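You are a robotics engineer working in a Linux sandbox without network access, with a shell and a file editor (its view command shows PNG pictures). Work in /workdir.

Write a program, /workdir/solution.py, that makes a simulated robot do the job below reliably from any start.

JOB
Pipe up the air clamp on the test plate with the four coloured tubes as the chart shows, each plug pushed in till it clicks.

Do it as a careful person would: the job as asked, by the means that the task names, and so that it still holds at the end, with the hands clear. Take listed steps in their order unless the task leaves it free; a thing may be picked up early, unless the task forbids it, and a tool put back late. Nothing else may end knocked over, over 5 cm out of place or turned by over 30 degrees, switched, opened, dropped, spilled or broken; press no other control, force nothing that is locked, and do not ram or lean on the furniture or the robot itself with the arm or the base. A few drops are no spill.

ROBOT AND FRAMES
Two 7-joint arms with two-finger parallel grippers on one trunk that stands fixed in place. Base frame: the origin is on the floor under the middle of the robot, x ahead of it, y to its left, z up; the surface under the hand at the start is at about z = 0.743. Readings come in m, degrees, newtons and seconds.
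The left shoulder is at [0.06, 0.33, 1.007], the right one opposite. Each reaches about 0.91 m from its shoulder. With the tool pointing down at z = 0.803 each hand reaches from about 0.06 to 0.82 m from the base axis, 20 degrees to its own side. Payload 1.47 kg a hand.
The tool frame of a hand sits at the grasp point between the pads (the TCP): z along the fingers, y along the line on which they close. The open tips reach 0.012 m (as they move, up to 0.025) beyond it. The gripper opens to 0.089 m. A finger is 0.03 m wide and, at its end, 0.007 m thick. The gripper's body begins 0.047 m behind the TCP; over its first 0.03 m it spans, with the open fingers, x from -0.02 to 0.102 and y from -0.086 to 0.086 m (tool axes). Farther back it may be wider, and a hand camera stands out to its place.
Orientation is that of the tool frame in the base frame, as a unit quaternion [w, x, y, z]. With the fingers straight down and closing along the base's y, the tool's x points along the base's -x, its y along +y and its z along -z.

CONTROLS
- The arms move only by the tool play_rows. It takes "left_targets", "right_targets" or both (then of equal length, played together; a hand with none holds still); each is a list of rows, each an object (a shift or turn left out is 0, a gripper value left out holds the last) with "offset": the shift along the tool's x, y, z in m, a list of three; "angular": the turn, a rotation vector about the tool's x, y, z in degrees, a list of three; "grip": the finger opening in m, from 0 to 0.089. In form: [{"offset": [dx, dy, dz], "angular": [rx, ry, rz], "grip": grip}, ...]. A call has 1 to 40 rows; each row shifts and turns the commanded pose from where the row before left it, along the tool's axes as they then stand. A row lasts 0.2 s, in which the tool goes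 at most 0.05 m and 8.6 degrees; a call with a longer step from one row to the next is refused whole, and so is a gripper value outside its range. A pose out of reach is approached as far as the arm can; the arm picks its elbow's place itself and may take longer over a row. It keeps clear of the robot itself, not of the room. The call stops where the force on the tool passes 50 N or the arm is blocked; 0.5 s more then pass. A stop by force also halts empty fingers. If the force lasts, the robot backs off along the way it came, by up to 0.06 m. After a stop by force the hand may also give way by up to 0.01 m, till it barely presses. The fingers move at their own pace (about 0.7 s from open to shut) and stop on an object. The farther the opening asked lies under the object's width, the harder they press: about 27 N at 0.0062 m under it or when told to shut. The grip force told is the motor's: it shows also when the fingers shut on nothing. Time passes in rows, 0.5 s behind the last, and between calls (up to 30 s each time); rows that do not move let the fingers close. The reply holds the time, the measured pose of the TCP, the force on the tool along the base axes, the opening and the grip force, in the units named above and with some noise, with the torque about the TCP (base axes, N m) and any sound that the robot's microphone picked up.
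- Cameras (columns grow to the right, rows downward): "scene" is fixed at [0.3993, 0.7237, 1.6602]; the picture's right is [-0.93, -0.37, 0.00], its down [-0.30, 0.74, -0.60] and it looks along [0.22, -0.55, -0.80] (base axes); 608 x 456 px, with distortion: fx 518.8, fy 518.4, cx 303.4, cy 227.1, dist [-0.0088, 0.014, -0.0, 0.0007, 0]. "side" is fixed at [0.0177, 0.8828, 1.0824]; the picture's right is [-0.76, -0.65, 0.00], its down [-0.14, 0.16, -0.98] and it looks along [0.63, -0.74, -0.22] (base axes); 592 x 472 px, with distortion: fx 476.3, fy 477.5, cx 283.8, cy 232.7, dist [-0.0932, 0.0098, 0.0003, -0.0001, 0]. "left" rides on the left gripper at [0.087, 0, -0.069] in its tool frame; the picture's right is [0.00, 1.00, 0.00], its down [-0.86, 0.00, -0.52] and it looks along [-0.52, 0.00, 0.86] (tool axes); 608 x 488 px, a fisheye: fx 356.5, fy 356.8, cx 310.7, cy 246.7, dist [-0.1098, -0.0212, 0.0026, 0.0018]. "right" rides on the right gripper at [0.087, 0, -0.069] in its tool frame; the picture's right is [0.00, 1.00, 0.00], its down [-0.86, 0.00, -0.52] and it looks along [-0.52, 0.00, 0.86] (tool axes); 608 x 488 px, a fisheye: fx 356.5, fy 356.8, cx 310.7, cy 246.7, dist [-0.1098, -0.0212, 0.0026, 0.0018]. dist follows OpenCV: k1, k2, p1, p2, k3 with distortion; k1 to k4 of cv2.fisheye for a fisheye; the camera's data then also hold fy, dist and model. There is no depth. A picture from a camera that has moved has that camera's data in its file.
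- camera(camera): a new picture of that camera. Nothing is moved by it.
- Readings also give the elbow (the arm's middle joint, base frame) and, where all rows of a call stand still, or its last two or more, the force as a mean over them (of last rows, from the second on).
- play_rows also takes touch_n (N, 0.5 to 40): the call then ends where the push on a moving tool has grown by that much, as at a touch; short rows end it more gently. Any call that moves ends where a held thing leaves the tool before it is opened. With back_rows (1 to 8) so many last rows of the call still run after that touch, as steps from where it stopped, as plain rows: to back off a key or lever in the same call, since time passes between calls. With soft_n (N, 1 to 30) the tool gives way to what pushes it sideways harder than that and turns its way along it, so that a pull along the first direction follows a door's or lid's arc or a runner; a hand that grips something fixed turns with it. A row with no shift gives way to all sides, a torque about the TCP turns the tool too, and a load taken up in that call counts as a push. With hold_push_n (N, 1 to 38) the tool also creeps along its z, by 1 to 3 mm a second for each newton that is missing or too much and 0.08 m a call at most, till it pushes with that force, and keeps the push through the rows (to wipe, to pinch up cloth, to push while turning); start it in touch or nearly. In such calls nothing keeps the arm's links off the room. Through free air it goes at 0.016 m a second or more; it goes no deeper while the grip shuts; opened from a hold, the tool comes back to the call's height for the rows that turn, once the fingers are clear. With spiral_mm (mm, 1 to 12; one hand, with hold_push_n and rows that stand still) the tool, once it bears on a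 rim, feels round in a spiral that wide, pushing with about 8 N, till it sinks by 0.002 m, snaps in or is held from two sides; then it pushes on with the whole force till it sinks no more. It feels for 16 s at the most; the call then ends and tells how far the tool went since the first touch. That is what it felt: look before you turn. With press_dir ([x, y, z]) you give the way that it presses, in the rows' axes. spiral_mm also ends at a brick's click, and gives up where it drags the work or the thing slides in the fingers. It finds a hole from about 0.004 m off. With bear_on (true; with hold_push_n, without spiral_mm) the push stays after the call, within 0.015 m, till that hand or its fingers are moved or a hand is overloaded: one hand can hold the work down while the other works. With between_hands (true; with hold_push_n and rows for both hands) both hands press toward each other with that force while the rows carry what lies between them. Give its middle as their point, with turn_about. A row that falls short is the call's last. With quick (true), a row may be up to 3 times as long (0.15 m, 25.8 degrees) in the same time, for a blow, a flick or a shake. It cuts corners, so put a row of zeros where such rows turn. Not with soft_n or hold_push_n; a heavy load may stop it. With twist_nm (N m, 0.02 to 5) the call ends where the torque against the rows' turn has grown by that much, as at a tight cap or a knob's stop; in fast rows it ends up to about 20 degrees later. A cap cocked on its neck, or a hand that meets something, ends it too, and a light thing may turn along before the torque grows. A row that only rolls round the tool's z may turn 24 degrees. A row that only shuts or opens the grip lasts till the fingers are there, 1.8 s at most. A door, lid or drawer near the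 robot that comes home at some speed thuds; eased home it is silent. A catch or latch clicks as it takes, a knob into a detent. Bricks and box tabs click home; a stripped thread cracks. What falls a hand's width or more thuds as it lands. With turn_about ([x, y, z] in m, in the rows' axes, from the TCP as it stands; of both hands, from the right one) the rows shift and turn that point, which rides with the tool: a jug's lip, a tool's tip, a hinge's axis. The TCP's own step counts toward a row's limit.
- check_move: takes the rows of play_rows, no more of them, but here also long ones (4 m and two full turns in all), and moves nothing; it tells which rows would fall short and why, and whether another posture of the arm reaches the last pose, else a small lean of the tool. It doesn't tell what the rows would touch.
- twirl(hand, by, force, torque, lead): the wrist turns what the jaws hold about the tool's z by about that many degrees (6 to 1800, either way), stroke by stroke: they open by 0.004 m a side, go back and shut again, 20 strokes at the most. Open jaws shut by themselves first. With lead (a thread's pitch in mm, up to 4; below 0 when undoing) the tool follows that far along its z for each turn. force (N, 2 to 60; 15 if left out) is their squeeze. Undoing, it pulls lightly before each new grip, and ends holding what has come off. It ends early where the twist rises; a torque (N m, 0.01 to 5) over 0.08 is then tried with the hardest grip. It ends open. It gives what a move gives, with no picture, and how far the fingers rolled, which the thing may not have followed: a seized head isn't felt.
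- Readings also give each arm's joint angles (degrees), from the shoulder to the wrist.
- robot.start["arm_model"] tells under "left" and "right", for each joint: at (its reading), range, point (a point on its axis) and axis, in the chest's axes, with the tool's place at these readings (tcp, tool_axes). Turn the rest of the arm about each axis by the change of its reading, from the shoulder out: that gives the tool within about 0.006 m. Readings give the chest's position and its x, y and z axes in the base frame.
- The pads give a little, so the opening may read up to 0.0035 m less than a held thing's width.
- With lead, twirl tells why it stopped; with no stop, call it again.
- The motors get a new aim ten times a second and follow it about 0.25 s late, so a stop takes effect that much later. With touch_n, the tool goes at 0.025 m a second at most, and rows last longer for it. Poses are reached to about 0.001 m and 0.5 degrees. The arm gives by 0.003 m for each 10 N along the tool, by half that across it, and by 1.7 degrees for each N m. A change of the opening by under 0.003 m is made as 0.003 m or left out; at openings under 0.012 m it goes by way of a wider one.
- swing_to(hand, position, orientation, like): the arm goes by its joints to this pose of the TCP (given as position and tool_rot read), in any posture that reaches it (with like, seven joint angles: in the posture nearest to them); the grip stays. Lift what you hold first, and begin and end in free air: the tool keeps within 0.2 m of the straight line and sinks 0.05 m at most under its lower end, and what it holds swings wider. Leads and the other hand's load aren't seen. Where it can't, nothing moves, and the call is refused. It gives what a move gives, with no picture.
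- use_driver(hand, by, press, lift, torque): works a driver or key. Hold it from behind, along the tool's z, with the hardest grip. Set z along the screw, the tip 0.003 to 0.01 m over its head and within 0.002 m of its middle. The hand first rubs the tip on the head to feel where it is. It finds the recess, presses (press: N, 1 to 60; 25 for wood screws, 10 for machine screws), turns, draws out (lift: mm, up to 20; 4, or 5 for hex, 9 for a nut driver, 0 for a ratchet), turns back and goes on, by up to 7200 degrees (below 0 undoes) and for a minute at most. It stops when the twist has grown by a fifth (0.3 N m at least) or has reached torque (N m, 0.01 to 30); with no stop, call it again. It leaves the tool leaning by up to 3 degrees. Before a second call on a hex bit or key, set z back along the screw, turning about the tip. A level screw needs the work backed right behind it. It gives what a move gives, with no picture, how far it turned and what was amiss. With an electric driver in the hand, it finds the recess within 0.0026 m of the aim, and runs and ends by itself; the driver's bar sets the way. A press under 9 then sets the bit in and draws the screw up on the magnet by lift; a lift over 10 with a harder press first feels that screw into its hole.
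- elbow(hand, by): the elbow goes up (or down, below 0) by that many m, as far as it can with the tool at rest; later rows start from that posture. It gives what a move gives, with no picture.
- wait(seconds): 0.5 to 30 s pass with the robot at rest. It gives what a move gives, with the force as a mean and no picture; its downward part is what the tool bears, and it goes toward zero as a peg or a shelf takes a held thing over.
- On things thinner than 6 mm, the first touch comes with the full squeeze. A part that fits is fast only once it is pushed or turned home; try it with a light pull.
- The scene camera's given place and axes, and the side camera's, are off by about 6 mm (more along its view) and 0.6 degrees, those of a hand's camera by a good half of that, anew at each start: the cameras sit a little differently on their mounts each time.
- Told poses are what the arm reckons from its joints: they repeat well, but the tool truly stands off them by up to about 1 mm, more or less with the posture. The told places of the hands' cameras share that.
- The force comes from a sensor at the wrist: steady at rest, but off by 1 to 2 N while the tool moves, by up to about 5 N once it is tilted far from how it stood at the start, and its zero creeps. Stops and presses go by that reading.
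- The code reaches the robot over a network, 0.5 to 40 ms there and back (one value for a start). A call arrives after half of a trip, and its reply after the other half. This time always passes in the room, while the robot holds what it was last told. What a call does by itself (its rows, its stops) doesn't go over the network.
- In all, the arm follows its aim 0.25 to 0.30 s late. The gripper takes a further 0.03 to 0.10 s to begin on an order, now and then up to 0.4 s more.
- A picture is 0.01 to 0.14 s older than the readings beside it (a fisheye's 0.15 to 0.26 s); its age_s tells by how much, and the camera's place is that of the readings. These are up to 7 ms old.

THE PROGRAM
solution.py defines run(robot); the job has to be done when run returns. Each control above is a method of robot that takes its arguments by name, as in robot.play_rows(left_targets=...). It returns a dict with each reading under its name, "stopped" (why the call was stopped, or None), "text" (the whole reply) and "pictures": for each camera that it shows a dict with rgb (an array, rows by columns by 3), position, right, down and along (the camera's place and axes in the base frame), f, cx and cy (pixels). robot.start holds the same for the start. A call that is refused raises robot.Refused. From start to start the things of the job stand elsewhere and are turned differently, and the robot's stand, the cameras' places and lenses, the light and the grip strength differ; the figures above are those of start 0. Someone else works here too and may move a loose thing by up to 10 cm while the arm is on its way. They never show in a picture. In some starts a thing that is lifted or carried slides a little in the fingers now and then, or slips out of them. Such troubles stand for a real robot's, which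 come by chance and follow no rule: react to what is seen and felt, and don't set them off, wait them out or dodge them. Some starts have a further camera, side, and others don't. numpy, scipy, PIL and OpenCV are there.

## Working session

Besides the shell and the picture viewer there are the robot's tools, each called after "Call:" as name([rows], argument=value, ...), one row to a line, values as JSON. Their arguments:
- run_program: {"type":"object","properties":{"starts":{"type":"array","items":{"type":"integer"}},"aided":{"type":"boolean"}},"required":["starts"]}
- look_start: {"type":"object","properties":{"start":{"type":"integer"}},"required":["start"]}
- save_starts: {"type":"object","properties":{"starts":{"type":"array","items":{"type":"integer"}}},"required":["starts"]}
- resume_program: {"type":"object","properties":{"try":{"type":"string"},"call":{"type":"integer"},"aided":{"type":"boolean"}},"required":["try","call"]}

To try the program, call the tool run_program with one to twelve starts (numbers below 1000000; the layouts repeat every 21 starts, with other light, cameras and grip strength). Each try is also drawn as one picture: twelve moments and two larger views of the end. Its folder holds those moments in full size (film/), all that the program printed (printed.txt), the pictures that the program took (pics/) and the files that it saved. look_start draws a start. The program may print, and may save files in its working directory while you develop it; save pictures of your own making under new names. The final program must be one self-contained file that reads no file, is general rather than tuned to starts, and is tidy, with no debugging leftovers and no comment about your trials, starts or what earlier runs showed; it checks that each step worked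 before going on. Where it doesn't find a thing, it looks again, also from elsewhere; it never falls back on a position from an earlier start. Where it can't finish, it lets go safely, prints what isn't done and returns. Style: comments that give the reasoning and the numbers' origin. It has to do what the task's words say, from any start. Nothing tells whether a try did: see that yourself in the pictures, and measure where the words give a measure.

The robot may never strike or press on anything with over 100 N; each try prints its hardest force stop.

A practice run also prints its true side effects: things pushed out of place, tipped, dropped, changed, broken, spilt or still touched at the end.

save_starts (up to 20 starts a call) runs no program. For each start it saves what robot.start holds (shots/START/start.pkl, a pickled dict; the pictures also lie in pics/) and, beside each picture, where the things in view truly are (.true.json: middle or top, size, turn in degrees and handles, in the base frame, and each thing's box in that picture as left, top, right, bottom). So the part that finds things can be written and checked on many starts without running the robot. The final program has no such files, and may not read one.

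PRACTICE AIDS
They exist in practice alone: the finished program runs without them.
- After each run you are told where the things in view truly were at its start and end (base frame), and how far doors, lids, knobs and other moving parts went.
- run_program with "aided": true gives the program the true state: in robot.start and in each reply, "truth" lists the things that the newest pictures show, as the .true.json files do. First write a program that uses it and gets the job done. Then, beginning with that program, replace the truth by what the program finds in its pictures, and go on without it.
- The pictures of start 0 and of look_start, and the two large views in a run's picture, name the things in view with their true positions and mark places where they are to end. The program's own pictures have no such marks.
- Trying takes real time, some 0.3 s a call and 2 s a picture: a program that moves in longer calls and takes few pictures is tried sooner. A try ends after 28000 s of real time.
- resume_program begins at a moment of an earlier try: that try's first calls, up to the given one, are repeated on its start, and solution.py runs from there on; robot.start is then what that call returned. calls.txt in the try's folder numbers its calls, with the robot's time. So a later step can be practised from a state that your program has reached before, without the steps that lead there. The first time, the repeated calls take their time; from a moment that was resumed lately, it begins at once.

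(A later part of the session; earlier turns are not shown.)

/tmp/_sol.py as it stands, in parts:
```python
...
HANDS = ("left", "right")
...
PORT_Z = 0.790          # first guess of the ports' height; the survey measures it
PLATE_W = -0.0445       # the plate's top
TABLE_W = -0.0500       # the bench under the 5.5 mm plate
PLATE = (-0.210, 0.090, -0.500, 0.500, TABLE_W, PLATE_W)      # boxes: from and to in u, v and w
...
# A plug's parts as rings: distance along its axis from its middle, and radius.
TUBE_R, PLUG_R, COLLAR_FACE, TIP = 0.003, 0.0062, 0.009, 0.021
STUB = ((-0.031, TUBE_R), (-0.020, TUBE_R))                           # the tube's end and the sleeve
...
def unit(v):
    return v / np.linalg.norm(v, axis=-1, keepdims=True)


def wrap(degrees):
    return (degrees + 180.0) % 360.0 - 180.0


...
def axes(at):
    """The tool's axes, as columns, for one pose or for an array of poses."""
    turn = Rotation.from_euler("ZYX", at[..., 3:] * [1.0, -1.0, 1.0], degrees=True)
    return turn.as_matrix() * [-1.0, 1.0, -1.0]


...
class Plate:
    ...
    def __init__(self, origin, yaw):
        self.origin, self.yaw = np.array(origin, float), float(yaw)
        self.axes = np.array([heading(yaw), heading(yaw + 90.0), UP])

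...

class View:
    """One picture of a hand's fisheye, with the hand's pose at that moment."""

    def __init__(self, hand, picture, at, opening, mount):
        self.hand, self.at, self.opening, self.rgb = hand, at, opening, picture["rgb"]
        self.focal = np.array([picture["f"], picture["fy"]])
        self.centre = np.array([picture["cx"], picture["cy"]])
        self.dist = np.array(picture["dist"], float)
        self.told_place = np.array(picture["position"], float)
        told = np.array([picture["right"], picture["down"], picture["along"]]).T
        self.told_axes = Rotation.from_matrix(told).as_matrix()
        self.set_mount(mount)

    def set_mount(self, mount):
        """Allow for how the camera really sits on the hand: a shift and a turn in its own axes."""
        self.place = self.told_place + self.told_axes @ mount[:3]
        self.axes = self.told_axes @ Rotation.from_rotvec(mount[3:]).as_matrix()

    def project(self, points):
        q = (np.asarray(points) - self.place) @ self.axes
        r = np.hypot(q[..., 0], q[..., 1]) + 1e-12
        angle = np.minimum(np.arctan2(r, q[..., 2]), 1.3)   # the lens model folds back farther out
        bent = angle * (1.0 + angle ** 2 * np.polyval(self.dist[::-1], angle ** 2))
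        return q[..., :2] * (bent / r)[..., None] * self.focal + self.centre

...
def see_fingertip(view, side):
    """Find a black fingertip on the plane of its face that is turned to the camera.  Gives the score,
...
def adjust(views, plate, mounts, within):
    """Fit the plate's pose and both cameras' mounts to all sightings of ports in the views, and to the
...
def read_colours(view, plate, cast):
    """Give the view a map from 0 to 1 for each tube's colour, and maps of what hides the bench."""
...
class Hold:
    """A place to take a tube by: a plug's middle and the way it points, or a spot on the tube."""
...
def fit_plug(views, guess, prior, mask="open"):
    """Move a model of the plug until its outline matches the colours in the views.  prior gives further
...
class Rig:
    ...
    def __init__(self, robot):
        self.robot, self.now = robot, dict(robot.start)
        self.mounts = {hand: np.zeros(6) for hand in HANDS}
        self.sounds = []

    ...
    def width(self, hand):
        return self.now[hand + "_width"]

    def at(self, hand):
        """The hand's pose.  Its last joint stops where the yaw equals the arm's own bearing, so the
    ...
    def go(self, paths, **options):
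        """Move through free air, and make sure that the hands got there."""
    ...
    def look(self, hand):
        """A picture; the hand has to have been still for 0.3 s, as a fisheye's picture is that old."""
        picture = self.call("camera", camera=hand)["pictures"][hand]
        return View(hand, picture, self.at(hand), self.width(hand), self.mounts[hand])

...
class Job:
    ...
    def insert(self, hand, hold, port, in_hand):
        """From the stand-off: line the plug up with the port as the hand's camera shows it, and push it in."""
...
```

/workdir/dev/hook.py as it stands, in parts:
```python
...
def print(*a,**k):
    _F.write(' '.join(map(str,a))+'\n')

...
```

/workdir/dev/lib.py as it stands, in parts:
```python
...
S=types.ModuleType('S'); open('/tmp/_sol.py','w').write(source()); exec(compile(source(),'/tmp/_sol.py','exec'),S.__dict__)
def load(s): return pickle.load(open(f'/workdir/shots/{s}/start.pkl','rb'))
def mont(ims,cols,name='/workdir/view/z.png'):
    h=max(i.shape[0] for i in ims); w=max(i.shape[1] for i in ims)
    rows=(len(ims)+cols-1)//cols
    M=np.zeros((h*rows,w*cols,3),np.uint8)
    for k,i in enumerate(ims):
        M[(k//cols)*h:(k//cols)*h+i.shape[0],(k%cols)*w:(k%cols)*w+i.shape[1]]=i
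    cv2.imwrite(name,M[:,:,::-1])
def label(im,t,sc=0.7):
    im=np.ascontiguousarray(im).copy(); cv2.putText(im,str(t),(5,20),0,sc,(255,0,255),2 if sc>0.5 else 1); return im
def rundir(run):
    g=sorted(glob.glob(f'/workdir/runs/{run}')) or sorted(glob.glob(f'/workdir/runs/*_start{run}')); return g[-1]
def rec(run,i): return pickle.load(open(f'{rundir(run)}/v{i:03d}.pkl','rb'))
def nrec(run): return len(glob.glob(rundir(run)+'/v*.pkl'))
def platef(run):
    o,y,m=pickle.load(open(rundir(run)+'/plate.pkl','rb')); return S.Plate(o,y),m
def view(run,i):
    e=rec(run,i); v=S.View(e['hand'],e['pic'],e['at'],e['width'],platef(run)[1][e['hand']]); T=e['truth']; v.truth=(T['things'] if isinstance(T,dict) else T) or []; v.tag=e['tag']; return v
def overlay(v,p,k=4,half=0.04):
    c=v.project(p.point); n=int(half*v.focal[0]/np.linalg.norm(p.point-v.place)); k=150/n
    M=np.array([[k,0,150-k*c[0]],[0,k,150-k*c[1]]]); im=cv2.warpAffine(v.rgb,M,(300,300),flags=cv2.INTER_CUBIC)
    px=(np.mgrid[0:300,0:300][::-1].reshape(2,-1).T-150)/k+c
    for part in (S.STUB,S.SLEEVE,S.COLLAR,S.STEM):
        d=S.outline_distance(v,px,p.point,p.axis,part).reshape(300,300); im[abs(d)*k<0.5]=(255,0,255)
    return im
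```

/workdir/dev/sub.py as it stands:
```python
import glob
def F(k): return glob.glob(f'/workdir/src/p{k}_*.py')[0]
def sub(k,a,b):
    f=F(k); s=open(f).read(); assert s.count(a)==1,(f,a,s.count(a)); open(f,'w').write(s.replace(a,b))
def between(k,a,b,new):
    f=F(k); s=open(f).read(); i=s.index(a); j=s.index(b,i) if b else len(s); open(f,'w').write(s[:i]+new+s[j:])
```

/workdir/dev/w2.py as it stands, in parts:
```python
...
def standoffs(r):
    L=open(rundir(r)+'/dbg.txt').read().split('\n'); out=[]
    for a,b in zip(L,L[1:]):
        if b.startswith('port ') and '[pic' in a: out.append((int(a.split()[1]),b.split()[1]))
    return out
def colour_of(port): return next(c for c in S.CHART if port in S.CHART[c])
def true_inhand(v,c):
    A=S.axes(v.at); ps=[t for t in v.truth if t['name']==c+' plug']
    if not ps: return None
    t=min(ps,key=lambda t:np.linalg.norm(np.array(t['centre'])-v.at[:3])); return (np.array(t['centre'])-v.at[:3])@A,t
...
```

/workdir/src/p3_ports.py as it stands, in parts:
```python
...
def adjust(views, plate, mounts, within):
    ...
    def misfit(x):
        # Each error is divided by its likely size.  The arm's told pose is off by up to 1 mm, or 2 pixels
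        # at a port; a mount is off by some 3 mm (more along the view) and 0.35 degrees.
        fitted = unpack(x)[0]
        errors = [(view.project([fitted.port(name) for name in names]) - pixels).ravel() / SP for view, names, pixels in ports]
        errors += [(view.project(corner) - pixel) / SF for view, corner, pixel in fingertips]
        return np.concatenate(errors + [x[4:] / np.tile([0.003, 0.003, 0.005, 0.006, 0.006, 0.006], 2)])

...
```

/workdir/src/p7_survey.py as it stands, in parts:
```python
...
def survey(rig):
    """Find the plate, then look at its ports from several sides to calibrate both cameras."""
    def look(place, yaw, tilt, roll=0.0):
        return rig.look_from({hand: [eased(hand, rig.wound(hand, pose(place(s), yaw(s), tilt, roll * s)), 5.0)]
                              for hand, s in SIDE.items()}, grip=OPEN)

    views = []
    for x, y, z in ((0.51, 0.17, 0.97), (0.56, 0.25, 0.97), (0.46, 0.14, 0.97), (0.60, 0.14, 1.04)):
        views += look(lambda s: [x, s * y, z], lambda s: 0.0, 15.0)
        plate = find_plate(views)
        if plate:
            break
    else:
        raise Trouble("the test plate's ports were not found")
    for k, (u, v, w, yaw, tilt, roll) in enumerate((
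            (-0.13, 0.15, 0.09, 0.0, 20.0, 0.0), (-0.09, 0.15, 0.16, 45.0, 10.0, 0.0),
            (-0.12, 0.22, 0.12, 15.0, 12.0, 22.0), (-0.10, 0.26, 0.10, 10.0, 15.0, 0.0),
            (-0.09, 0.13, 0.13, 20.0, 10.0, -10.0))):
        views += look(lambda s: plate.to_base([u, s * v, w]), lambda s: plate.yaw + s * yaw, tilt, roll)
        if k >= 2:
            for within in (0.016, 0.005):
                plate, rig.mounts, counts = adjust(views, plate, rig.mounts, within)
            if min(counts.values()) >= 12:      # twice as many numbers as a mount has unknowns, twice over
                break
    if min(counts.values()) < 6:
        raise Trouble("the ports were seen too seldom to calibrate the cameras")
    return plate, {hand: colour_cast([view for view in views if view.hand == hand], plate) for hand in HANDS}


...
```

```bash
cd /workdir; cat dev/x3.py dev/w2.py; python3 - <<'E'
import sys; sys.path.insert(0,'dev')
from lib import *
e=rec('014_start46',33); T=e['truth']; T=T['things'] if isinstance(T,dict) else T
for t in T[:40]:
    if 'plug' in t['name'] or 'NOSE' in t['name']: print(t)
E
```

```text
from w2 import *
from multiprocessing import Pool
def one(a):
    r,sp,sf=a; S.SP,S.SF=sp,sf
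    pl,m=platef(r); V=[view(r,i) for i in range(8)]+[view(r,i-1) for i,_ in standoffs(r)][:0]
    H=[view(r,i-1) for i,_ in standoffs(r)]
    hv=[next(v for v in H if v.hand==h) for h in S.HANDS if any(v.hand==h for v in H)]
    sp0=S.see_port; S.see_port=lambda v,*a: None if v in hv else sp0(v,*a)
    pl2,m2,_=S.adjust(V+hv,pl,m,0.005); S.see_port=sp0
    casts=pickle.load(open(rundir(r)+'/casts.pkl','rb')); T=np.round((pl.origin-[0.01,0,0.04])/0.05)*0.05+[0.01,0,0.04]
    out=[]; holes=[]
    for i,port in standoffs(r):
        W=[view(r,i-2),view(r,i-1),view(r,i)]; c=colour_of(port)
        for v in W: v.set_mount(m2[v.hand]); S.read_colours(v,pl2,casts[v.hand])
        t=true_inhand(W[1],c)
        if t is None: continue
        P=np.array(t[1]['centre']); g=S.Hold(c,P,W[1].at[3]); p=S.plug_from(W[:2],[g,g],pl2)
        d=p.point-P; l=S.lying_plug(W[1],g,pl2).point-P if t[1]['tilt']==90 else np.full(3,np.nan)
        out.append([d@S.heading(p.yaw),d@S.heading(p.yaw+90),d[2],l@S.heading(p.yaw),l[2]])
        px=S.see_port(W[2],pl2.port(port),pl2.yaw,0.006)
        if px is not None: holes.append(W[2].on_plane(px,pl2.port(port),pl2.axes[0])-T-[0,S.PORT_V[port],0])
    return (pl2.origin-T)*1000,np.array(out)*1000,np.array(holes)*1000
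runs=[os.path.basename(g) for g in sorted(glob.glob('/workdir/runs/01[24]_start*'))]
if __name__=='__main__':
  for sp,sf in eval(sys.argv[1]):
    R=Pool(os.cpu_count()).map(one,[(r,sp,sf) for r in runs])
    A=np.array([x[0] for x in R]); B=np.vstack([x[1] for x in R]); C=np.vstack([x[2] for x in R])
    print(sp,sf,'plate',A.mean(0).round(1),A.std(0).round(1),'plug',np.nanmean(B,0).round(1),np.nanstd(B,0).round(1),'hole',C.mean(0).round(1),C.std(0).round(1))
from lib import *
import re
def standoffs(r):
    L=open(rundir(r)+'/dbg.txt').read().split('\n'); out=[]
    for a,b in zip(L,L[1:]):
        if b.startswith('port ') and '[pic' in a: out.append((int(a.split()[1]),b.split()[1]))
    return out
def colour_of(port): return next(c for c in S.CHART if port in S.CHART[c])
def true_inhand(v,c):
    A=S.axes(v.at); ps=[t for t in v.truth if t['name']==c+' plug']
    if not ps: return None
    t=min(ps,key=lambda t:np.linalg.norm(np.array(t['centre'])-v.at[:3])); return (np.array(t['centre'])-v.at[:3])@A,t
if __name__=='__main__':
  ims=[]
  for r in sys.argv[1:]:
    for i,port in standoffs(r):
        v=view(r,i); c=colour_of(port); x=true_inhand(v,c)
        print(r,i,port,None if x is None else ((x[0]-S.IN_HAND)*1000).round(1), x and (x[1]['yaw'],x[1]['tilt']),rec(r,i)['width'])
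        ims.append(label(cv2.resize(v.rgb[340:488,250:375],None,fx=1.6,fy=1.6,interpolation=cv2.INTER_CUBIC),f'{r[-2:]} {port}'))
  mont(ims,7)
{'name': 'yellow plug', 'centre': [0.643, -0.019, 0.753], 'size': [0.013, 0.013, 0.042], 'yaw': -10.0, 'tilt': 90, 'foot_top_z': [0.746, 0.759]}
{'name': 'yellow plug', 'centre': [0.609, -0.332, 0.753], 'size': [0.013, 0.013, 0.042], 'yaw': 178.0, 'tilt': 90, 'foot_top_z': [0.746, 0.759]}
{'name': 'blue plug', 'centre': [0.702, 0.175, 0.79], 'size': [0.013, 0.013, 0.042], 'yaw': -91.0, 'tilt': 90, 'foot_top_z': [0.782, 0.798]}
{'name': 'blue plug', 'centre': [0.702, 0.05, 0.79], 'size': [0.013, 0.013, 0.042], 'yaw': -90.0, 'tilt': 90, 'foot_top_z': [0.781, 0.799]}
{'name': 'red plug', 'centre': [0.66, -0.319, 0.788], 'size': [0.013, 0.013, 0.042], 'yaw': 98.0, 'tilt': 88, 'foot_top_z': [0.78, 0.797]}
{'name': 'red plug', 'centre': [0.702, 0.0, 0.79], 'size': [0.013, 0.013, 0.042], 'yaw': 95.0, 'tilt': 90, 'foot_top_z': [0.783, 0.797]}
{'name': 'green plug', 'centre': [0.52, 0.432, 0.753], 'size': [0.013, 0.013, 0.042], 'yaw': 13.0, 'tilt': 90, 'foot_top_z': [0.746, 0.759]}
{'name': 'green plug', 'centre': [0.573, 0.125, 0.753], 'size': [0.013, 0.013, 0.042], 'yaw': -174.0, 'tilt': 90, 'foot_top_z': [0.746, 0.759]}
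```

```bash
cd /workdir/dev; python3 - <<'E'
from w2 import *
ims=[]
for r in ['014_start46','014_start42']:
    for i,port in standoffs(r):
        v=view(r,i)
        ims.append(label(cv2.resize(v.rgb[350:488,255:370],None,fx=2,fy=2,interpolation=cv2.INTER_CUBIC),f'{r[-2:]} {port}'))
mont(ims[:12],6)
E
```

```text
(no output)
```

View /workdir/view/z.png

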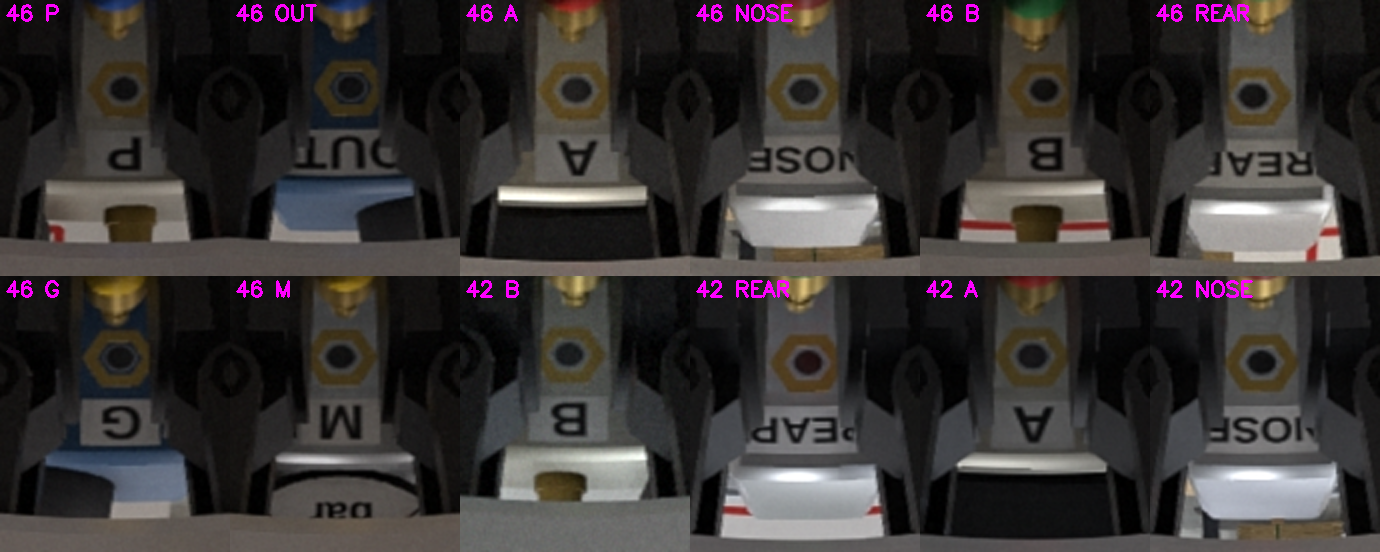

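```bash
cd /workdir/dev; python3 - <<'E'
from w2 import *
ims=[]
for r in ['014_start46','014_start42']:
    for i,port in standoffs(r):
        v=view(r,i)
        ims.append(label(cv2.resize(v.rgb[270:420,265:360],None,fx=2.4,fy=2.4,interpolation=cv2.INTER_CUBIC),f'{r[-2:]} {port}'))
mont(ims[2:14],6)
E
```

```text
(no output)
```

View /workdir/view/z.png

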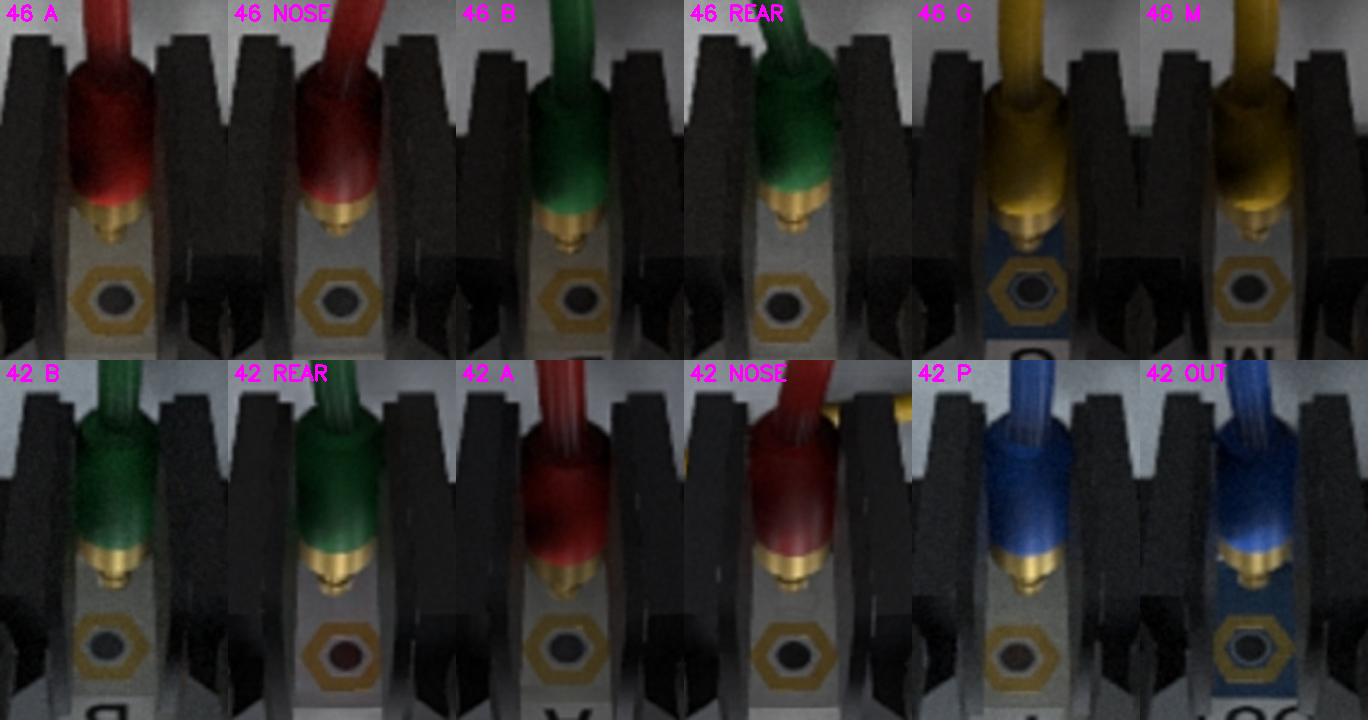

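```bash
cd /workdir/dev; python3 - <<'E'
from sub import *
sub(3,'''        # Each error is divided by its likely size.  The arm's told pose is off by up to 1 mm, or 2 pixels
        # at a port; a mount is off by some 3 mm (more along the view) and 0.35 degrees.
''','''        # Each error is divided by its likely size: half a pixel for a port, less for a fingertip, which
        # no error of the arm enters; for a mount some 3 mm (more along the view) and 0.35 degrees.
''')
sub(3,"/ SP for","/ 0.5 for")
sub(3,"/ SF for","/ 0.15 for")
sub(7,'''    for k, (u, v, w, yaw, tilt, roll) in enumerate((
            (-0.13, 0.15''','''    for k, (u, v, w, yaw, tilt, roll) in enumerate((
            (-0.19, 0.15, 0.15, 0.0, -15.0, 0.0),       # this one shows the fingertips before the plain mat
            (-0.13, 0.15''')
sub(7,"if k >= 2:","if k >= 3:")
E
cat > x4.py <<'E'
from w2 import *
from multiprocessing import Pool
def one(r):
    pl,m=platef(r); V=[view(r,i) for i in range(8)]
    H=[view(r,i-1) for i,_ in standoffs(r)]
    hv=[next(v for v in H if v.hand==h) for h in S.HANDS if any(v.hand==h for v in H)]
    sp0=S.see_port; S.see_port=lambda v,*a: None if v in hv else sp0(v,*a)
    pl2,m2,_=S.adjust(V+hv,pl,m,0.005); S.see_port=sp0
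    casts=pickle.load(open(rundir(r)+'/casts.pkl','rb')); out=[]; ims=[]
    for i,port in standoffs(r):
        v=view(r,i); c=colour_of(port); v.set_mount(m2[v.hand]); S.read_colours(v,pl2,casts[v.hand])
        t=true_inhand(v,c)
        if t is None: continue
        P=np.array(t[1]['centre']); A=S.axes(v.at); E=v.at[:3]+A@np.array([-0.010,0,0.024])
        ray=S.unit(P-v.place)
        p=S.fit_plug([v],S.Hold(c,E,v.at[3],0.0),lambda pt,yaw,pitch:[(pt-P)@ray/0.0003,S.wrap(yaw-v.at[3])/0.5,pitch/20],'past_hand')
        perp=np.cross(ray,A[:,1]); perp*=np.sign(perp[2]); ft=t[1]['foot_top_z']
        out.append([(p.point-P)@perp*1000,(p.point-P)@A[:,1]*1000,(p.point-v.at[:3])@A[:,1]*1000,p.pitch,t[1]['tilt']-90,p.quality]); ims.append(label(overlay(v,p,half=0.025),f'{r[-2:]} {port} {p.pitch:.0f}'))
    return r,np.array(out),ims
if __name__=='__main__':
    runs=[os.path.basename(g) for g in sorted(glob.glob('/workdir/runs/01[24]_start*'))]
    R=Pool(2).map(one,runs)
    for r,o,_ in R: print(r,o.mean(0).round(2),o.std(0).round(2),'pitch',o[:,3].round(0),o[:,4])
    mont([im for _,_,ims in R for im in ims][::4][:15],5)
E
python3 x4.py
```

```text
012_start43 [-0.76  1.5   1.25 -0.58  0.67  0.86] [0.52 1.28 1.49 1.52 0.75 0.03] pitch [-1.  2. -1. -0. -1. -3.] [ 1.  1.  1.  1.  1. -1.]
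012_start44 [-0.26 -0.19 -0.6  -1.22  1.    0.87] [0.79 0.28 0.6  1.52 1.63 0.02] pitch [ 0. -4. -1. -1. -0. -1.] [ 2. -2.  2.  3.  1.  0.]
012_start50 [-0.19 -1.08 -0.99 -4.56  1.5   0.82] [0.97 1.35 1.14 2.55 2.12 0.05] pitch [-1. -3. -5. -7. -4. -9. -3. -4.] [ 5.  1.  4.  3.  0. -1.  1. -1.]
014_start42 [ 0.03  2.1   2.33 -0.91  1.25  0.84] [0.67 0.4  0.9  1.29 1.09 0.04] pitch [ 0.  0. -2. -2.  1. -1. -0. -3.] [2. 3. 0. 0. 2. 1. 2. 0.]
014_start46 [ 0.98 -1.2  -0.89 -3.    1.5   0.87] [1.31 0.52 0.64 1.57 1.73 0.04] pitch [-4. -3. -1. -6. -1. -3. -3. -5.] [ 1.  2.  2. -2.  4.  3.  2.  0.]
014_start51 [-0.06 -0.01 -0.08 -3.74  0.75  0.87] [0.56 0.49 0.19 2.49 1.56 0.03] pitch [-2. -7. -2. -2. -9. -3. -3. -3.] [ 1. -1.  2.  2. -2.  3.  1.  0.]
014_start57 [ 0.15 -1.48 -1.01 -3.3   0.67  0.87] [0.45 0.94 0.59 1.72 1.37 0.02] pitch [-4. -6. -2. -4. -0. -3.] [ 2.  2.  1.  0.  1. -2.]
014_start58 [ 1.05 -0.05  0.27  1.26  1.    0.82] [0.77 0.25 0.29 1.87 1.22 0.03] pitch [ 4. -1.  1.  2.] [ 2.  1.  2. -1.]
014_start59 [ 0.15  2.15  2.36 -1.82  1.6   0.88] [0.63 0.36 0.17 1.28 1.02 0.03] pitch [ 0. -2. -4. -2. -2.] [3. 2. 0. 1. 2.]
```

View /workdir/view/z.png

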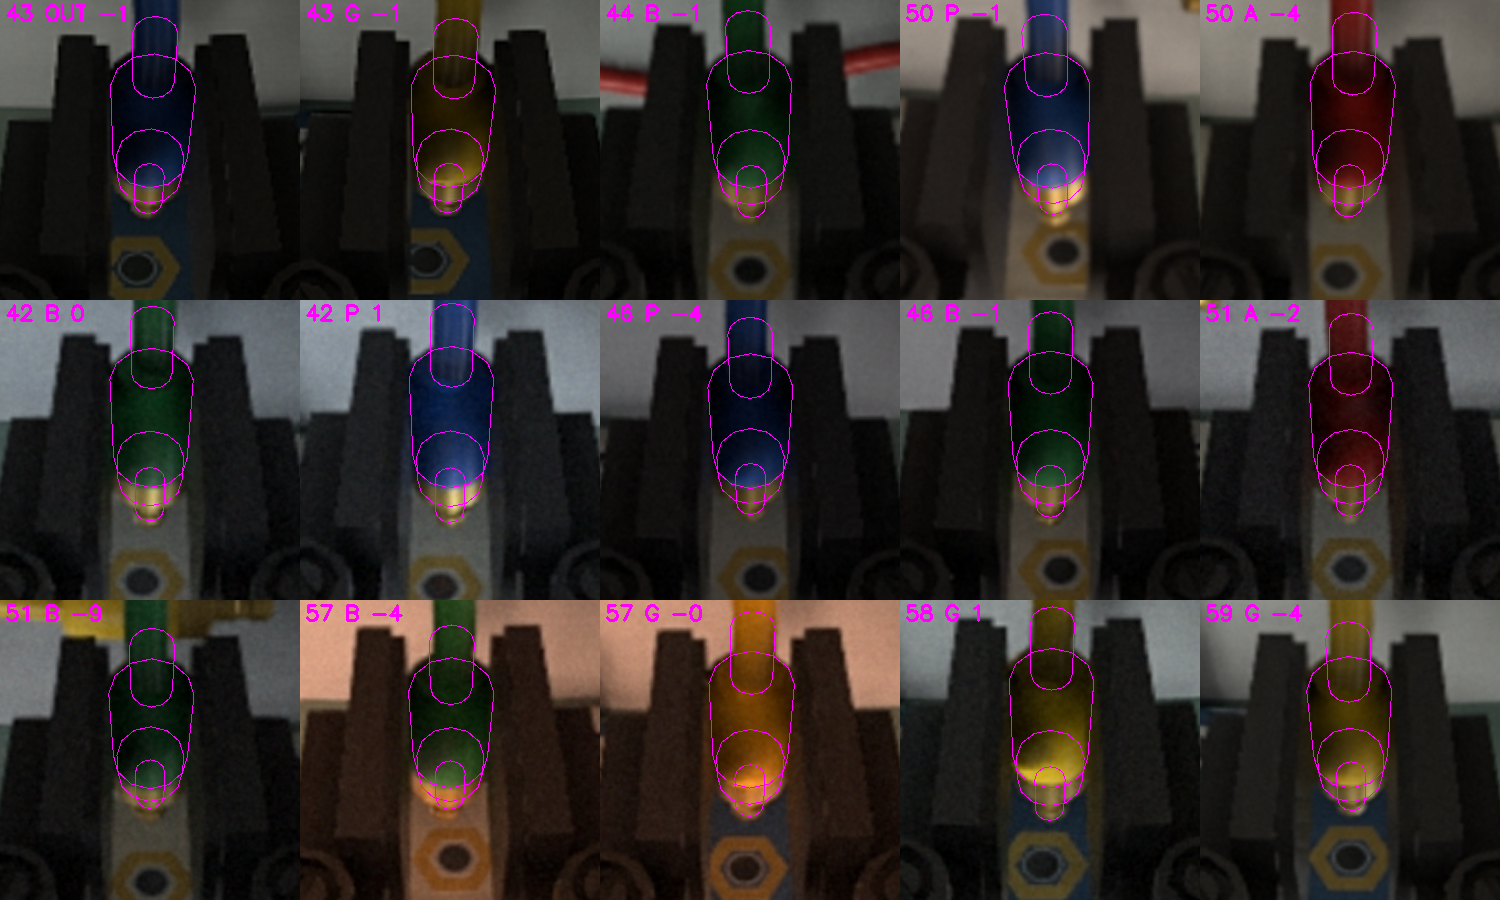

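```bash
cd /workdir/dev; cat > x5.py <<'E'
from w2 import *
ims=[]
for r in ['014_start42','014_start59','014_start46']:
    pl,m=platef(r); V=[view(r,i) for i in range(8)]
    H=[view(r,i-1) for i,_ in standoffs(r)]
    hv=[next(v for v in H if v.hand==h) for h in S.HANDS if any(v.hand==h for v in H)]
    sp0=S.see_port; S.see_port=lambda v,*a: None if v in hv else sp0(v,*a)
    pl2,m2,_=S.adjust(V+hv,pl,m,0.005); S.see_port=sp0
    print(r,{h:(m[h]*1000).round(1) for h in m},{h:(m2[h]*1000).round(1) for h in m})
    for v in hv:
        im=cv2.resize(v.rgb[230:360,230:390],None,fx=3,fy=3,interpolation=cv2.INTER_CUBIC)
        for s in (1,-1):
            sc,c,px=S.see_fingertip(v,s); print('  ',v.hand,s,round(sc,2),(px-v.project(c)).round(1),v.opening)
            cv2.circle(im,tuple(((px-[230,230]+0.5)*3).astype(int)),3,(255,0,0),-1); cv2.circle(im,tuple(((v.project(c)-[230,230]+0.5)*3).astype(int)),3,(0,255,0),1)
        ims.append(label(im,r[-2:]+v.hand))
mont(ims,3)
E
python3 x5.py
```

```text
014_start42 {'left': array([ 0.5,  3.2, -4.8,  9.9, -3.8, -3.7]), 'right': array([ 0.8,  2.3,  3.9, -1. , -0.3,  2. ])} {'left': array([ 0.7,  0.1, -5.6,  3.5, -3.4, -6.3]), 'right': array([ 1. ,  1.5,  3.3, -2.7, -1.3, -0.8])}
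   left 1 0.97 [-0.1  0.1] 0.026
   left -1 0.98 [ 0.1 -0.1] 0.026
   right 1 0.96 [0.1 2.9] 0.0255
   right -1 0.53 [ -8.5 -17.7] 0.0255
014_start59 {'left': array([ 2.6, -2. ,  3.5, -2.6, -1.6, -0.2]), 'right': array([-0. , -0.5, -1.6,  0. ,  4.1,  5.6])} {'left': array([ 2.3, -1.6,  5.3, -1.6, -0.9, -0.9]), 'right': array([ 0.7, -0.2, -1.1,  1.5,  3.7,  5. ])}
   left 1 0.49 [24.9 37.5] 0.0256
   left -1 0.96 [-3.2 -3.1] 0.0256
   right 1 0.98 [-0.1  0.1] 0.0256
   right -1 0.99 [ 0.1 -0.1] 0.0256
014_start46 {'left': array([ 0. , -0.1, -4. ,  3.6, -1.4,  1.6]), 'right': array([ 0. ,  3.5,  2.6,  3.1, -0.2, -3.6])} {'left': array([-0.3, -1.1, -2.2,  2.9, -1.3,  3.2]), 'right': array([-1. ,  2. ,  3.3,  2.7,  2.8, -2. ])}
   left 1 0.97 [ 2.  -0.5] 0.0255
   left -1 0.97 [ 3.2 -0.7] 0.0255
   right 1 0.98 [ 0.1 -0.2] 0.0258
   right -1 0.98 [-0.2  0.2] 0.0258
```

View /workdir/view/z.png

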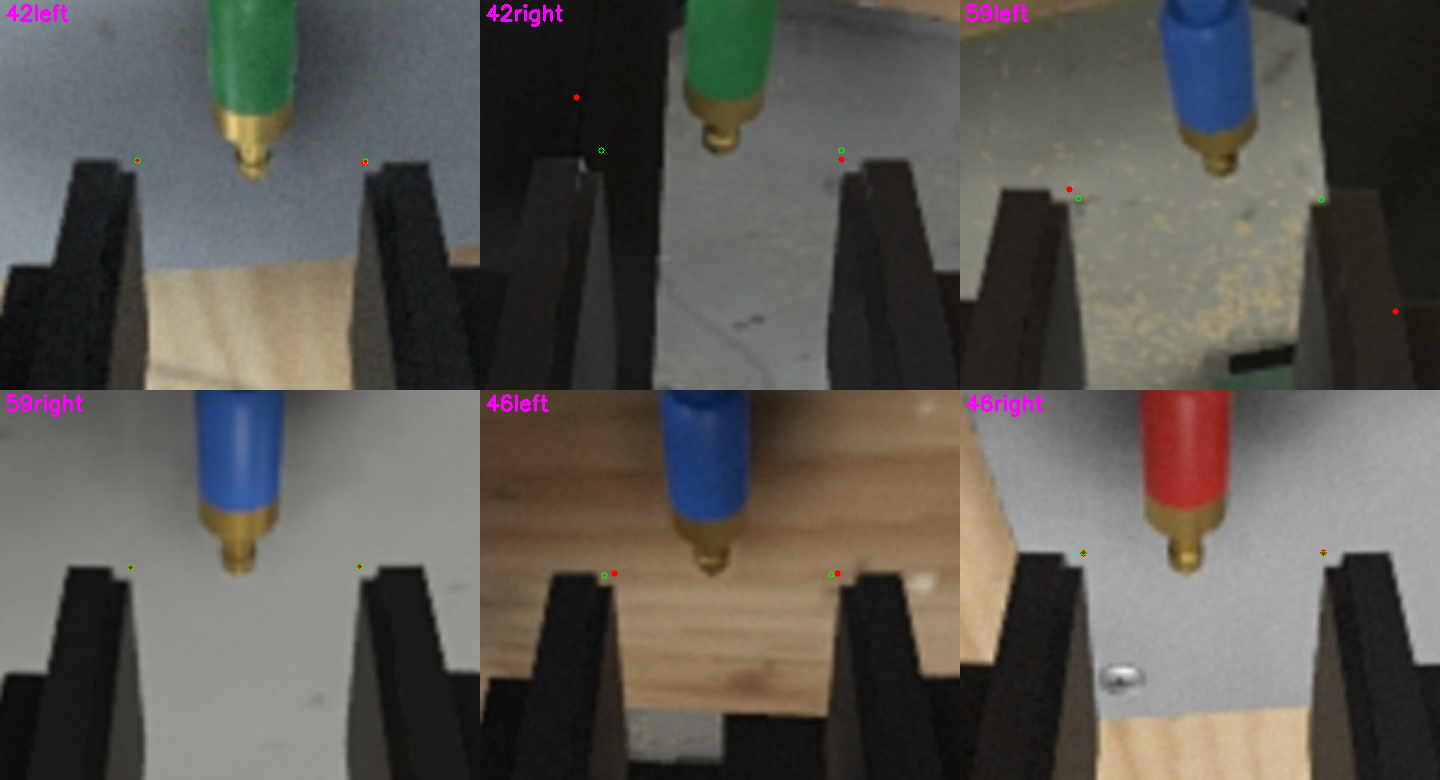

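```bash
cd /workdir/dev; cat > x6.py <<'E'
from w2 import *
for r,h in [('014_start42','left'),('014_start46','left')]:
    so=[i for i,_ in standoffs(r)]
    for i in range(min(nrec(r),42)):
        v=view(r,i)
        if v.hand!=h: continue
        a,b=[S.see_fingertip(v,s) for s in (1,-1)]
        if min(a[0],b[0])<0.9: continue
        print(r[-2:],i,'SO' if i in so else '  ',v.opening,'mid px',((a[2]+b[2])/2).round(1),'pred',((v.project(a[1])+v.project(b[1]))/2).round(1),'cam in hand',((v.told_place-v.at[:3])@S.axes(v.at)*1000).round(1),v.at[3:].round(0),v.centre)
E
python3 x6.py
```

```text
42 6    0.0255 mid px [313.1 283.3] pred [307.2 277.8] cam in hand [ 85.1   1.1 -68.4] [14. 12. 22.] [310.7 246.7]
42 12    0.026 mid px [313.2 283.1] pred [312.4 276.5] cam in hand [ 85.   -0.6 -69.1] [83.  0.  0.] [310.7 246.7]
42 13    0.026 mid px [313.2 283.2] pred [314.1 276.7] cam in hand [ 85.   -0.9 -68.8] [83. 10.  0.] [310.7 246.7]
42 27    0.026 mid px [313.1 283.4] pred [307.1 276.1] cam in hand [ 85.1   1.3 -69. ] [30. -0.  0.] [310.7 246.7]
42 28    0.026 mid px [313.2 283.3] pred [305.5 278. ] cam in hand [ 85.7   1.7 -69. ] [-0.  0.  0.] [310.7 246.7]
42 38    0.026 mid px [313.3 283.2] pred [312.7 275.5] cam in hand [ 84.9  -0.7 -69.4] [82. -0. -0.] [310.7 246.7]
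42 39    0.026 mid px [313.3 283.2] pred [313.3 276.9] cam in hand [ 85.   -0.9 -68.8] [82. 10. -0.] [310.7 246.7]
46 0    0.0255 mid px [311.9 291.4] pred [315.7 286.5] cam in hand [ 86.   -1.5 -68.9] [ 0. 15. -0.] [310.7 246.7]
46 6    0.0255 mid px [311.6 290.7] pred [315.9 286.5] cam in hand [ 86.5  -1.6 -69.4] [14. 12. 22.] [310.7 246.7]
46 11    0.0255 mid px [311.6 290.6] pred [308.1 287.9] cam in hand [ 86.9   0.9 -69.2] [184.  10.   0.] [310.7 246.7]
46 15    0.0255 mid px [311.7 290.5] pred [307.4 289.6] cam in hand [ 87.4   1.3 -69.2] [166.   0.  -0.] [310.7 246.7]
46 36    0.0255 mid px [311.9 290.6] pred [312.5 291.3] cam in hand [ 88.   -0.5 -69.2] [102.  -0.  -0.] [310.7 246.7]
46 37    0.0255 mid px [312.  290.7] pred [312.1 291.1] cam in hand [ 88.2  -0.3 -69.5] [103.  10.   0.] [310.7 246.7]
```

```bash
cd /workdir/dev; cat > x7.py <<'E'
from w2 import *
from scipy.spatial.transform import Rotation as R
for r in ['014_start42','014_start46','014_start59','012_start50']:
  for h in S.HANDS:
    P=[];W=[];Pb=[];Wb=[]
    N=R.from_matrix(np.array([[0,1,0],[-0.857,0,-0.515],[-0.515,0,0.857]]).T)
    for i in range(nrec(r)):
        v=view(r,i)
        if v.hand!=h: continue
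        A=S.axes(v.at); p=(v.told_place-v.at[:3])@A-[0.087,0,-0.069]; w=(R.from_matrix(A.T@v.told_axes)*N.inv()).as_rotvec(degrees=True)
        P.append(p*1000);W.append(w);Pb.append(A@p*1000);Wb.append(A@w)
    print(r[-2:],h,'hand',np.mean(P,0).round(1),np.std(P,0).round(1),np.mean(W,0).round(2),np.std(W,0).round(2),'base',np.mean(Pb,0).round(1),np.std(Pb,0).round(1),np.mean(Wb,0).round(2),np.std(Wb,0).round(2))
E
python3 x7.py; python3 - <<'E'
import sys; sys.path.insert(0,'/workdir/dev')
from lib import *
for s in (0,1,2,3,21):
    d=load(s)
    for h in S.HANDS:
        p=d['pictures'][h]; w,x,y,z=d[h+'_tool_rot']; A=S.Rotation.from_quat([x,y,z,w]).as_matrix()
        print(s,h,((np.array(p['position'])-d[h+'_position'])@A*1000).round(1),np.array(p['along'])@A,np.array(p['right'])@A,p['f'],p['cx'],p['cy'])
E
```

```text
42 left hand [-1.2  0.7 -0.1] [0.8 1.3 0.2] [-0.01 -0.14  0.04] [0.05 0.04 0.04] base [1.1 1.7 0.1] [0.3 0.2 0.2] [ 0.05 -0.08 -0.04] [0.06 0.11 0.05]
42 right hand [ 0.6 -0.1 -0.6] [0.7 0.7 0.3] [-0.05 -0.12  0.05] [0.05 0.05 0.06] base [-1.   0.3  0.7] [0.3 0.2 0.2] [ 0.03 -0.1  -0.05] [0.06 0.09 0.06]
46 left hand [-0.4 -0.8 -0.2] [0.9 1.1 0.2] [ 0.01 -0.13  0.03] [0.05 0.05 0.04] base [ 0.8 -1.4  0.1] [0.4 0.2 0.2] [-0.02 -0.07 -0.03] [0.06 0.12 0.04]
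46 right hand [-0.5  0.5 -0.7] [0.8 0.5 0.2] [ 0.02 -0.16  0.04] [0.06 0.05 0.05] base [0.9 0.7 0.6] [0.3 0.2 0.2] [-0.09 -0.07 -0.04] [0.08 0.11 0.05]
59 left hand [-1.1  0.6 -0.2] [0.8 1.3 0.3] [ 0.   -0.2  -0.02] [0.06 0.09 0.04] base [1.3 1.4 0.1] [0.3 0.2 0.2] [ 0.03 -0.19  0.02] [0.06 0.11 0.04]
59 right hand [ 0.2  0.2 -0.6] [0.6 1.  0.2] [-0.01 -0.19 -0.01] [0.09 0.07 0.05] base [-1.   0.6  0.6] [0.2 0.3 0.2] [ 0.   -0.17  0.01] [0.11 0.09 0.05]
50 left hand [-0.3 -0.8 -0.2] [0.9 1.2 0.2] [-0.   -0.12  0.06] [0.04 0.04 0.05] base [ 0.3 -1.6  0.2] [0.2 0.2 0.2] [ 0.01 -0.04 -0.06] [0.09 0.09 0.05]
50 right hand [-0.8  0.5 -0.6] [0.8 0.4 0.2] [ 0.01 -0.12  0.05] [0.05 0.05 0.04] base [1.2 0.3 0.6] [0.2 0.2 0.2] [-0.03 -0.06 -0.05] [0.07 0.1  0.05]
0 left [ 86.3   1.3 -69.3] [-0.5177  0.0015  0.8556] [ 0.0009  1.     -0.0012] 356.5 310.7 246.7
0 right [ 87.5  -0.2 -69.7] [-0.5177  0.0015  0.8556] [ 0.001   1.     -0.0012] 356.5 310.7 246.7
1 left [ 85.3  -0.3 -68.9] [-0.5191  0.001   0.8548] [-0.0014  1.     -0.0021] 356.5 310.7 246.7
1 right [ 86.7   0.9 -69.9] [-0.5182  0.0009  0.8553] [-0.0008  1.     -0.0016] 356.5 310.7 246.7
2 left [ 85.9  -1.5 -69.1] [-0.5179  0.0002  0.8554] [-0.0004  1.     -0.0004] 356.5 310.7 246.7
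2 right [ 85.6   0.8 -69.7] [-0.5177 -0.0009  0.8555] [-0.0015  1.      0.0002] 356.5 310.7 246.7
3 left [ 86.6   1.4 -69.3] [-0.5174  0.0004  0.8558] [ 0.0005  1.     -0.0001] 356.5 310.7 246.7
3 right [ 87.7  -0.1 -69.6] [-0.5179  0.0001  0.8554] [0.001  1.     0.0004] 356.5 310.7 246.7
21 left [ 86.9   1.3 -69.2] [-0.5171 -0.0009  0.8559] [0.0016 1.     0.002 ] 356.5 310.7 246.7
21 right [ 87.7  -0.4 -69.9] [-0.5177 -0.0012  0.8557] [0.001 1.    0.002] 356.5 310.7 246.7
```

```bash
cd /workdir/dev; python3 - <<'E'
from sub import *
between(2,'    def __init__(self, hand, picture, at, opening, mount):','    def project','''    def __init__(self, hand, picture, at, opening, seat, mount):
        self.hand, self.at, self.opening, self.rgb = hand, at, opening, picture["rgb"]
        self.focal = np.array([picture["f"], picture["fy"]])
        self.centre = np.array([picture["cx"], picture["cy"]])
        self.dist = np.array(picture["dist"], float)
        # The camera is placed from the hand's reading and its seat on the hand, so that what it
        # shows agrees with where the fingers go.
        self.told_place, self.told_axes = at[:3] + axes(at) @ seat[0], axes(at) @ seat[1]
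        self.set_mount(mount)

    def set_mount(self, mount):
        """Allow for how the camera really sits: off its seat by a shift and a turn in its own axes."""
        self.place = self.told_place + self.told_axes @ mount[:3]
        self.axes = self.told_axes @ Rotation.from_rotvec(mount[3:]).as_matrix()

''')
sub(2,'''class View:''','''def camera_seat(picture, at):
    """The place and axes of a hand's camera in the tool frame, as a picture's data give them."""
    told = Rotation.from_matrix(np.array([picture["right"], picture["down"], picture["along"]]).T)
    return (picture["position"] - at[:3]) @ axes(at), axes(at).T @ told.as_matrix()


class View:''')
sub(6,'''        self.mounts = {hand: np.zeros(6) for hand in HANDS}
''','''        self.seats, self.mounts = {}, {hand: np.zeros(6) for hand in HANDS}
''')
sub(6,'''        return View(hand, picture, self.at(hand), self.width(hand), self.mounts[hand])''','''        seat = self.seats.setdefault(hand, camera_seat(picture, self.at(hand)))
        return View(hand, picture, self.at(hand), self.width(hand), seat, self.mounts[hand])''')
s=open('lib.py').read()
s=s.replace("e=rec(run,i); v=S.View(e['hand'],e['pic'],e['at'],e['width'],platef","e=rec(run,i); v=S.View(e['hand'],e['pic'],e['at'],e['width'],seat(run,e['hand']),platef")
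s=s.replace("def view(run,i):","""import functools
@functools.lru_cache(None)
def seat(run,h):
    e=next(e for e in (rec(run,i) for i in range(nrec(run))) if e['hand']==h); return S.camera_seat(e['pic'],e['at'])
def view(run,i):""")
open('lib.py','w').write(s)
s=open('x3.py').read()
s=s.replace("pl2,m2,_=S.adjust(V+hv,pl,m,0.005)","pl2,m2,_=S.adjust(V+hv,pl,m,0.012); pl2,m2,_=S.adjust(V+hv,pl2,m2,0.005)")
open('x3.py','w').write(s)
s=open('x4.py').read()
s=s.replace("pl2,m2,_=S.adjust(V+hv,pl,m,0.005)","pl2,m2,_=S.adjust(V+hv,pl,m,0.012); pl2,m2,_=S.adjust(V+hv,pl2,m2,0.005)")
open('x4.py','w').write(s)
E
python3 x3.py "[(0.5,0.15)]"; python3 x4.py
```

```text
0.5 0.15 plate [-0.1 -0.2 -0.3] [0.3 0.4 0.4] plug [-0.9 -0.1 -0.   0.4 -1.2] [0.8 0.5 1.  0.8 0.6] hole [-0.2 -0.1  0.1] [0.4 0.4 0.8]
012_start43 [-0.06  0.51  0.25 -1.88  0.67  0.86] [0.51 0.17 0.12 0.79 0.75 0.04] pitch [-2. -1. -3. -3. -1. -3.] [ 1.  1.  1.  1.  1. -1.]
012_start44 [ 0.34  0.65  0.24 -1.37  1.    0.87] [0.7  0.41 0.09 1.71 1.63 0.02] pitch [-0. -5. -1. -1.  0. -1.] [ 2. -2.  2.  3.  1.  0.]
012_start50 [-0.55 -0.13 -0.04 -3.89  1.5   0.81] [0.49 0.55 0.34 2.68 2.12 0.05] pitch [  0.  -4.  -3.  -6.  -3. -10.  -2.  -4.] [ 5.  1.  4.  3.  0. -1.  1. -1.]
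014_start42 [ 0.18 -0.17  0.06 -2.22  1.25  0.84] [0.77 0.85 0.13 1.63 1.09 0.03] pitch [-1. -1. -4. -5. -0. -2. -1. -4.] [2. 3. 0. 0. 2. 1. 2. 0.]
014_start46 [ 0.66 -0.09  0.22 -1.83  1.5   0.87] [0.97 0.92 0.15 1.61 1.73 0.04] pitch [-2. -1. -0. -5.  1. -2. -2. -4.] [ 1.  2.  2. -2.  4.  3.  2.  0.]
014_start51 [-0.45  0.15  0.08 -2.31  0.75  0.87] [0.44 0.37 0.09 2.21 1.56 0.03] pitch [-1. -5.  0. -1. -7. -1. -2. -2.] [ 1. -1.  2.  2. -2.  3.  1.  0.]
014_start57 [-0.43 -0.23  0.24 -3.44  0.67  0.87] [0.46 0.51 0.13 2.16 1.37 0.02] pitch [-5. -6. -2. -4.  0. -4.] [ 2.  2.  1.  0.  1. -2.]
014_start58 [ 0.47 -0.1   0.23  1.37  1.    0.81] [0.78 0.15 0.18 1.87 1.22 0.03] pitch [ 3. -1.  1.  3.] [ 2.  1.  2. -1.]
014_start59 [-0.18 -0.1   0.11 -0.94  1.6   0.88] [0.44 0.47 0.07 0.9  1.02 0.03] pitch [ 0. -0. -2. -1. -1.] [3. 2. 0. 1. 2.]
```

```bash
cd /workdir/dev; python3 - <<'E'
from lib import *
import collections
C=collections.Counter()
for r in ['014_start42','014_start46','012_start50','014_start51']:
    for i in range(0,nrec(r),4):
        for t in view(r,i).truth:
            if t['name'].endswith(' plug') and t['tilt']==90 and t['centre'][2]<0.76: C[(t['centre'][2],tuple(t['foot_top_z']))]+=1
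print(C)
print({t['name']:(t['centre'],t['size'],t.get('foot_top_z')) for t in view('014_start42',0).truth if 'plate' in t['name'] or 'table' in t['name'] or 'bench' in t['name']})
from sub import *
sub(1,"PLATE_W = -0.0445 ","PLATE_W = -0.0440 ")
sub(1,"the 5.5 mm plate","the 6 mm plate")
sub(1,"0.003, 0.0062, 0.009","0.003, 0.0065, 0.009")
E
python3 x3.py "[(0.5,0.15)]"; python3 x4.py | cut -c1-90
```

```text
Counter({(0.752, (0.746, 0.759)): 127, (0.753, (0.746, 0.759)): 83, (0.753, (0.745, 0.76)): 27, (0.752, (0.745, 0.76)): 15, (0.753, (0.744, 0.761)): 7, (0.752, (0.744, 0.76)): 3, (0.747, (0.739, 0.754)): 3, (0.753, (0.744, 0.762)): 2, (0.753, (0.746, 0.76)): 2, (0.747, (0.738, 0.755)): 2})
{}
0.5 0.15 plate [-0.1 -0.2 -0.3] [0.3 0.4 0.4] plug [-0.9 -0.1 -0.3 -0.3 -0.6] [0.8 0.5 0.9 0.8 0.6] hole [-0.2 -0.1  0.1] [0.4 0.4 0.8]
012_start43 [-0.26  0.55  0.3  -4.01  0.67  0.86] [0.63 0.16 0.16 1.44 0.75 0.03] pitch [-
012_start44 [ 0.18  0.67  0.27 -3.09  1.    0.88] [0.71 0.43 0.09 2.28 1.63 0.02] pitch [-
012_start50 [-1.02 -0.17 -0.08 -8.19  1.5   0.81] [0.78 0.56 0.32 5.28 2.12 0.05] pitch [ 
014_start42 [-0.08 -0.19  0.04 -4.95  1.25  0.85] [0.88 0.84 0.14 2.17 1.09 0.03] pitch [-
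014_start46 [ 0.45 -0.08  0.23 -4.21  1.5   0.86] [0.94 0.91 0.15 1.9  1.73 0.03] pitch [-
014_start51 [-0.69  0.18  0.11 -4.76  0.75  0.87] [0.54 0.36 0.1  3.27 1.56 0.04] pitch [ 
014_start57 [-0.65 -0.22  0.25 -5.76  0.67  0.87] [0.63 0.5  0.13 2.61 1.37 0.03] pitch [-
014_start58 [ 0.19 -0.09  0.24 -1.74  1.    0.83] [0.73 0.21 0.17 1.54 1.22 0.02] pitch [-
014_start59 [-0.25 -0.06  0.15 -2.7   1.6   0.89] [0.47 0.47 0.08 0.56 1.02 0.02] pitch [-
```

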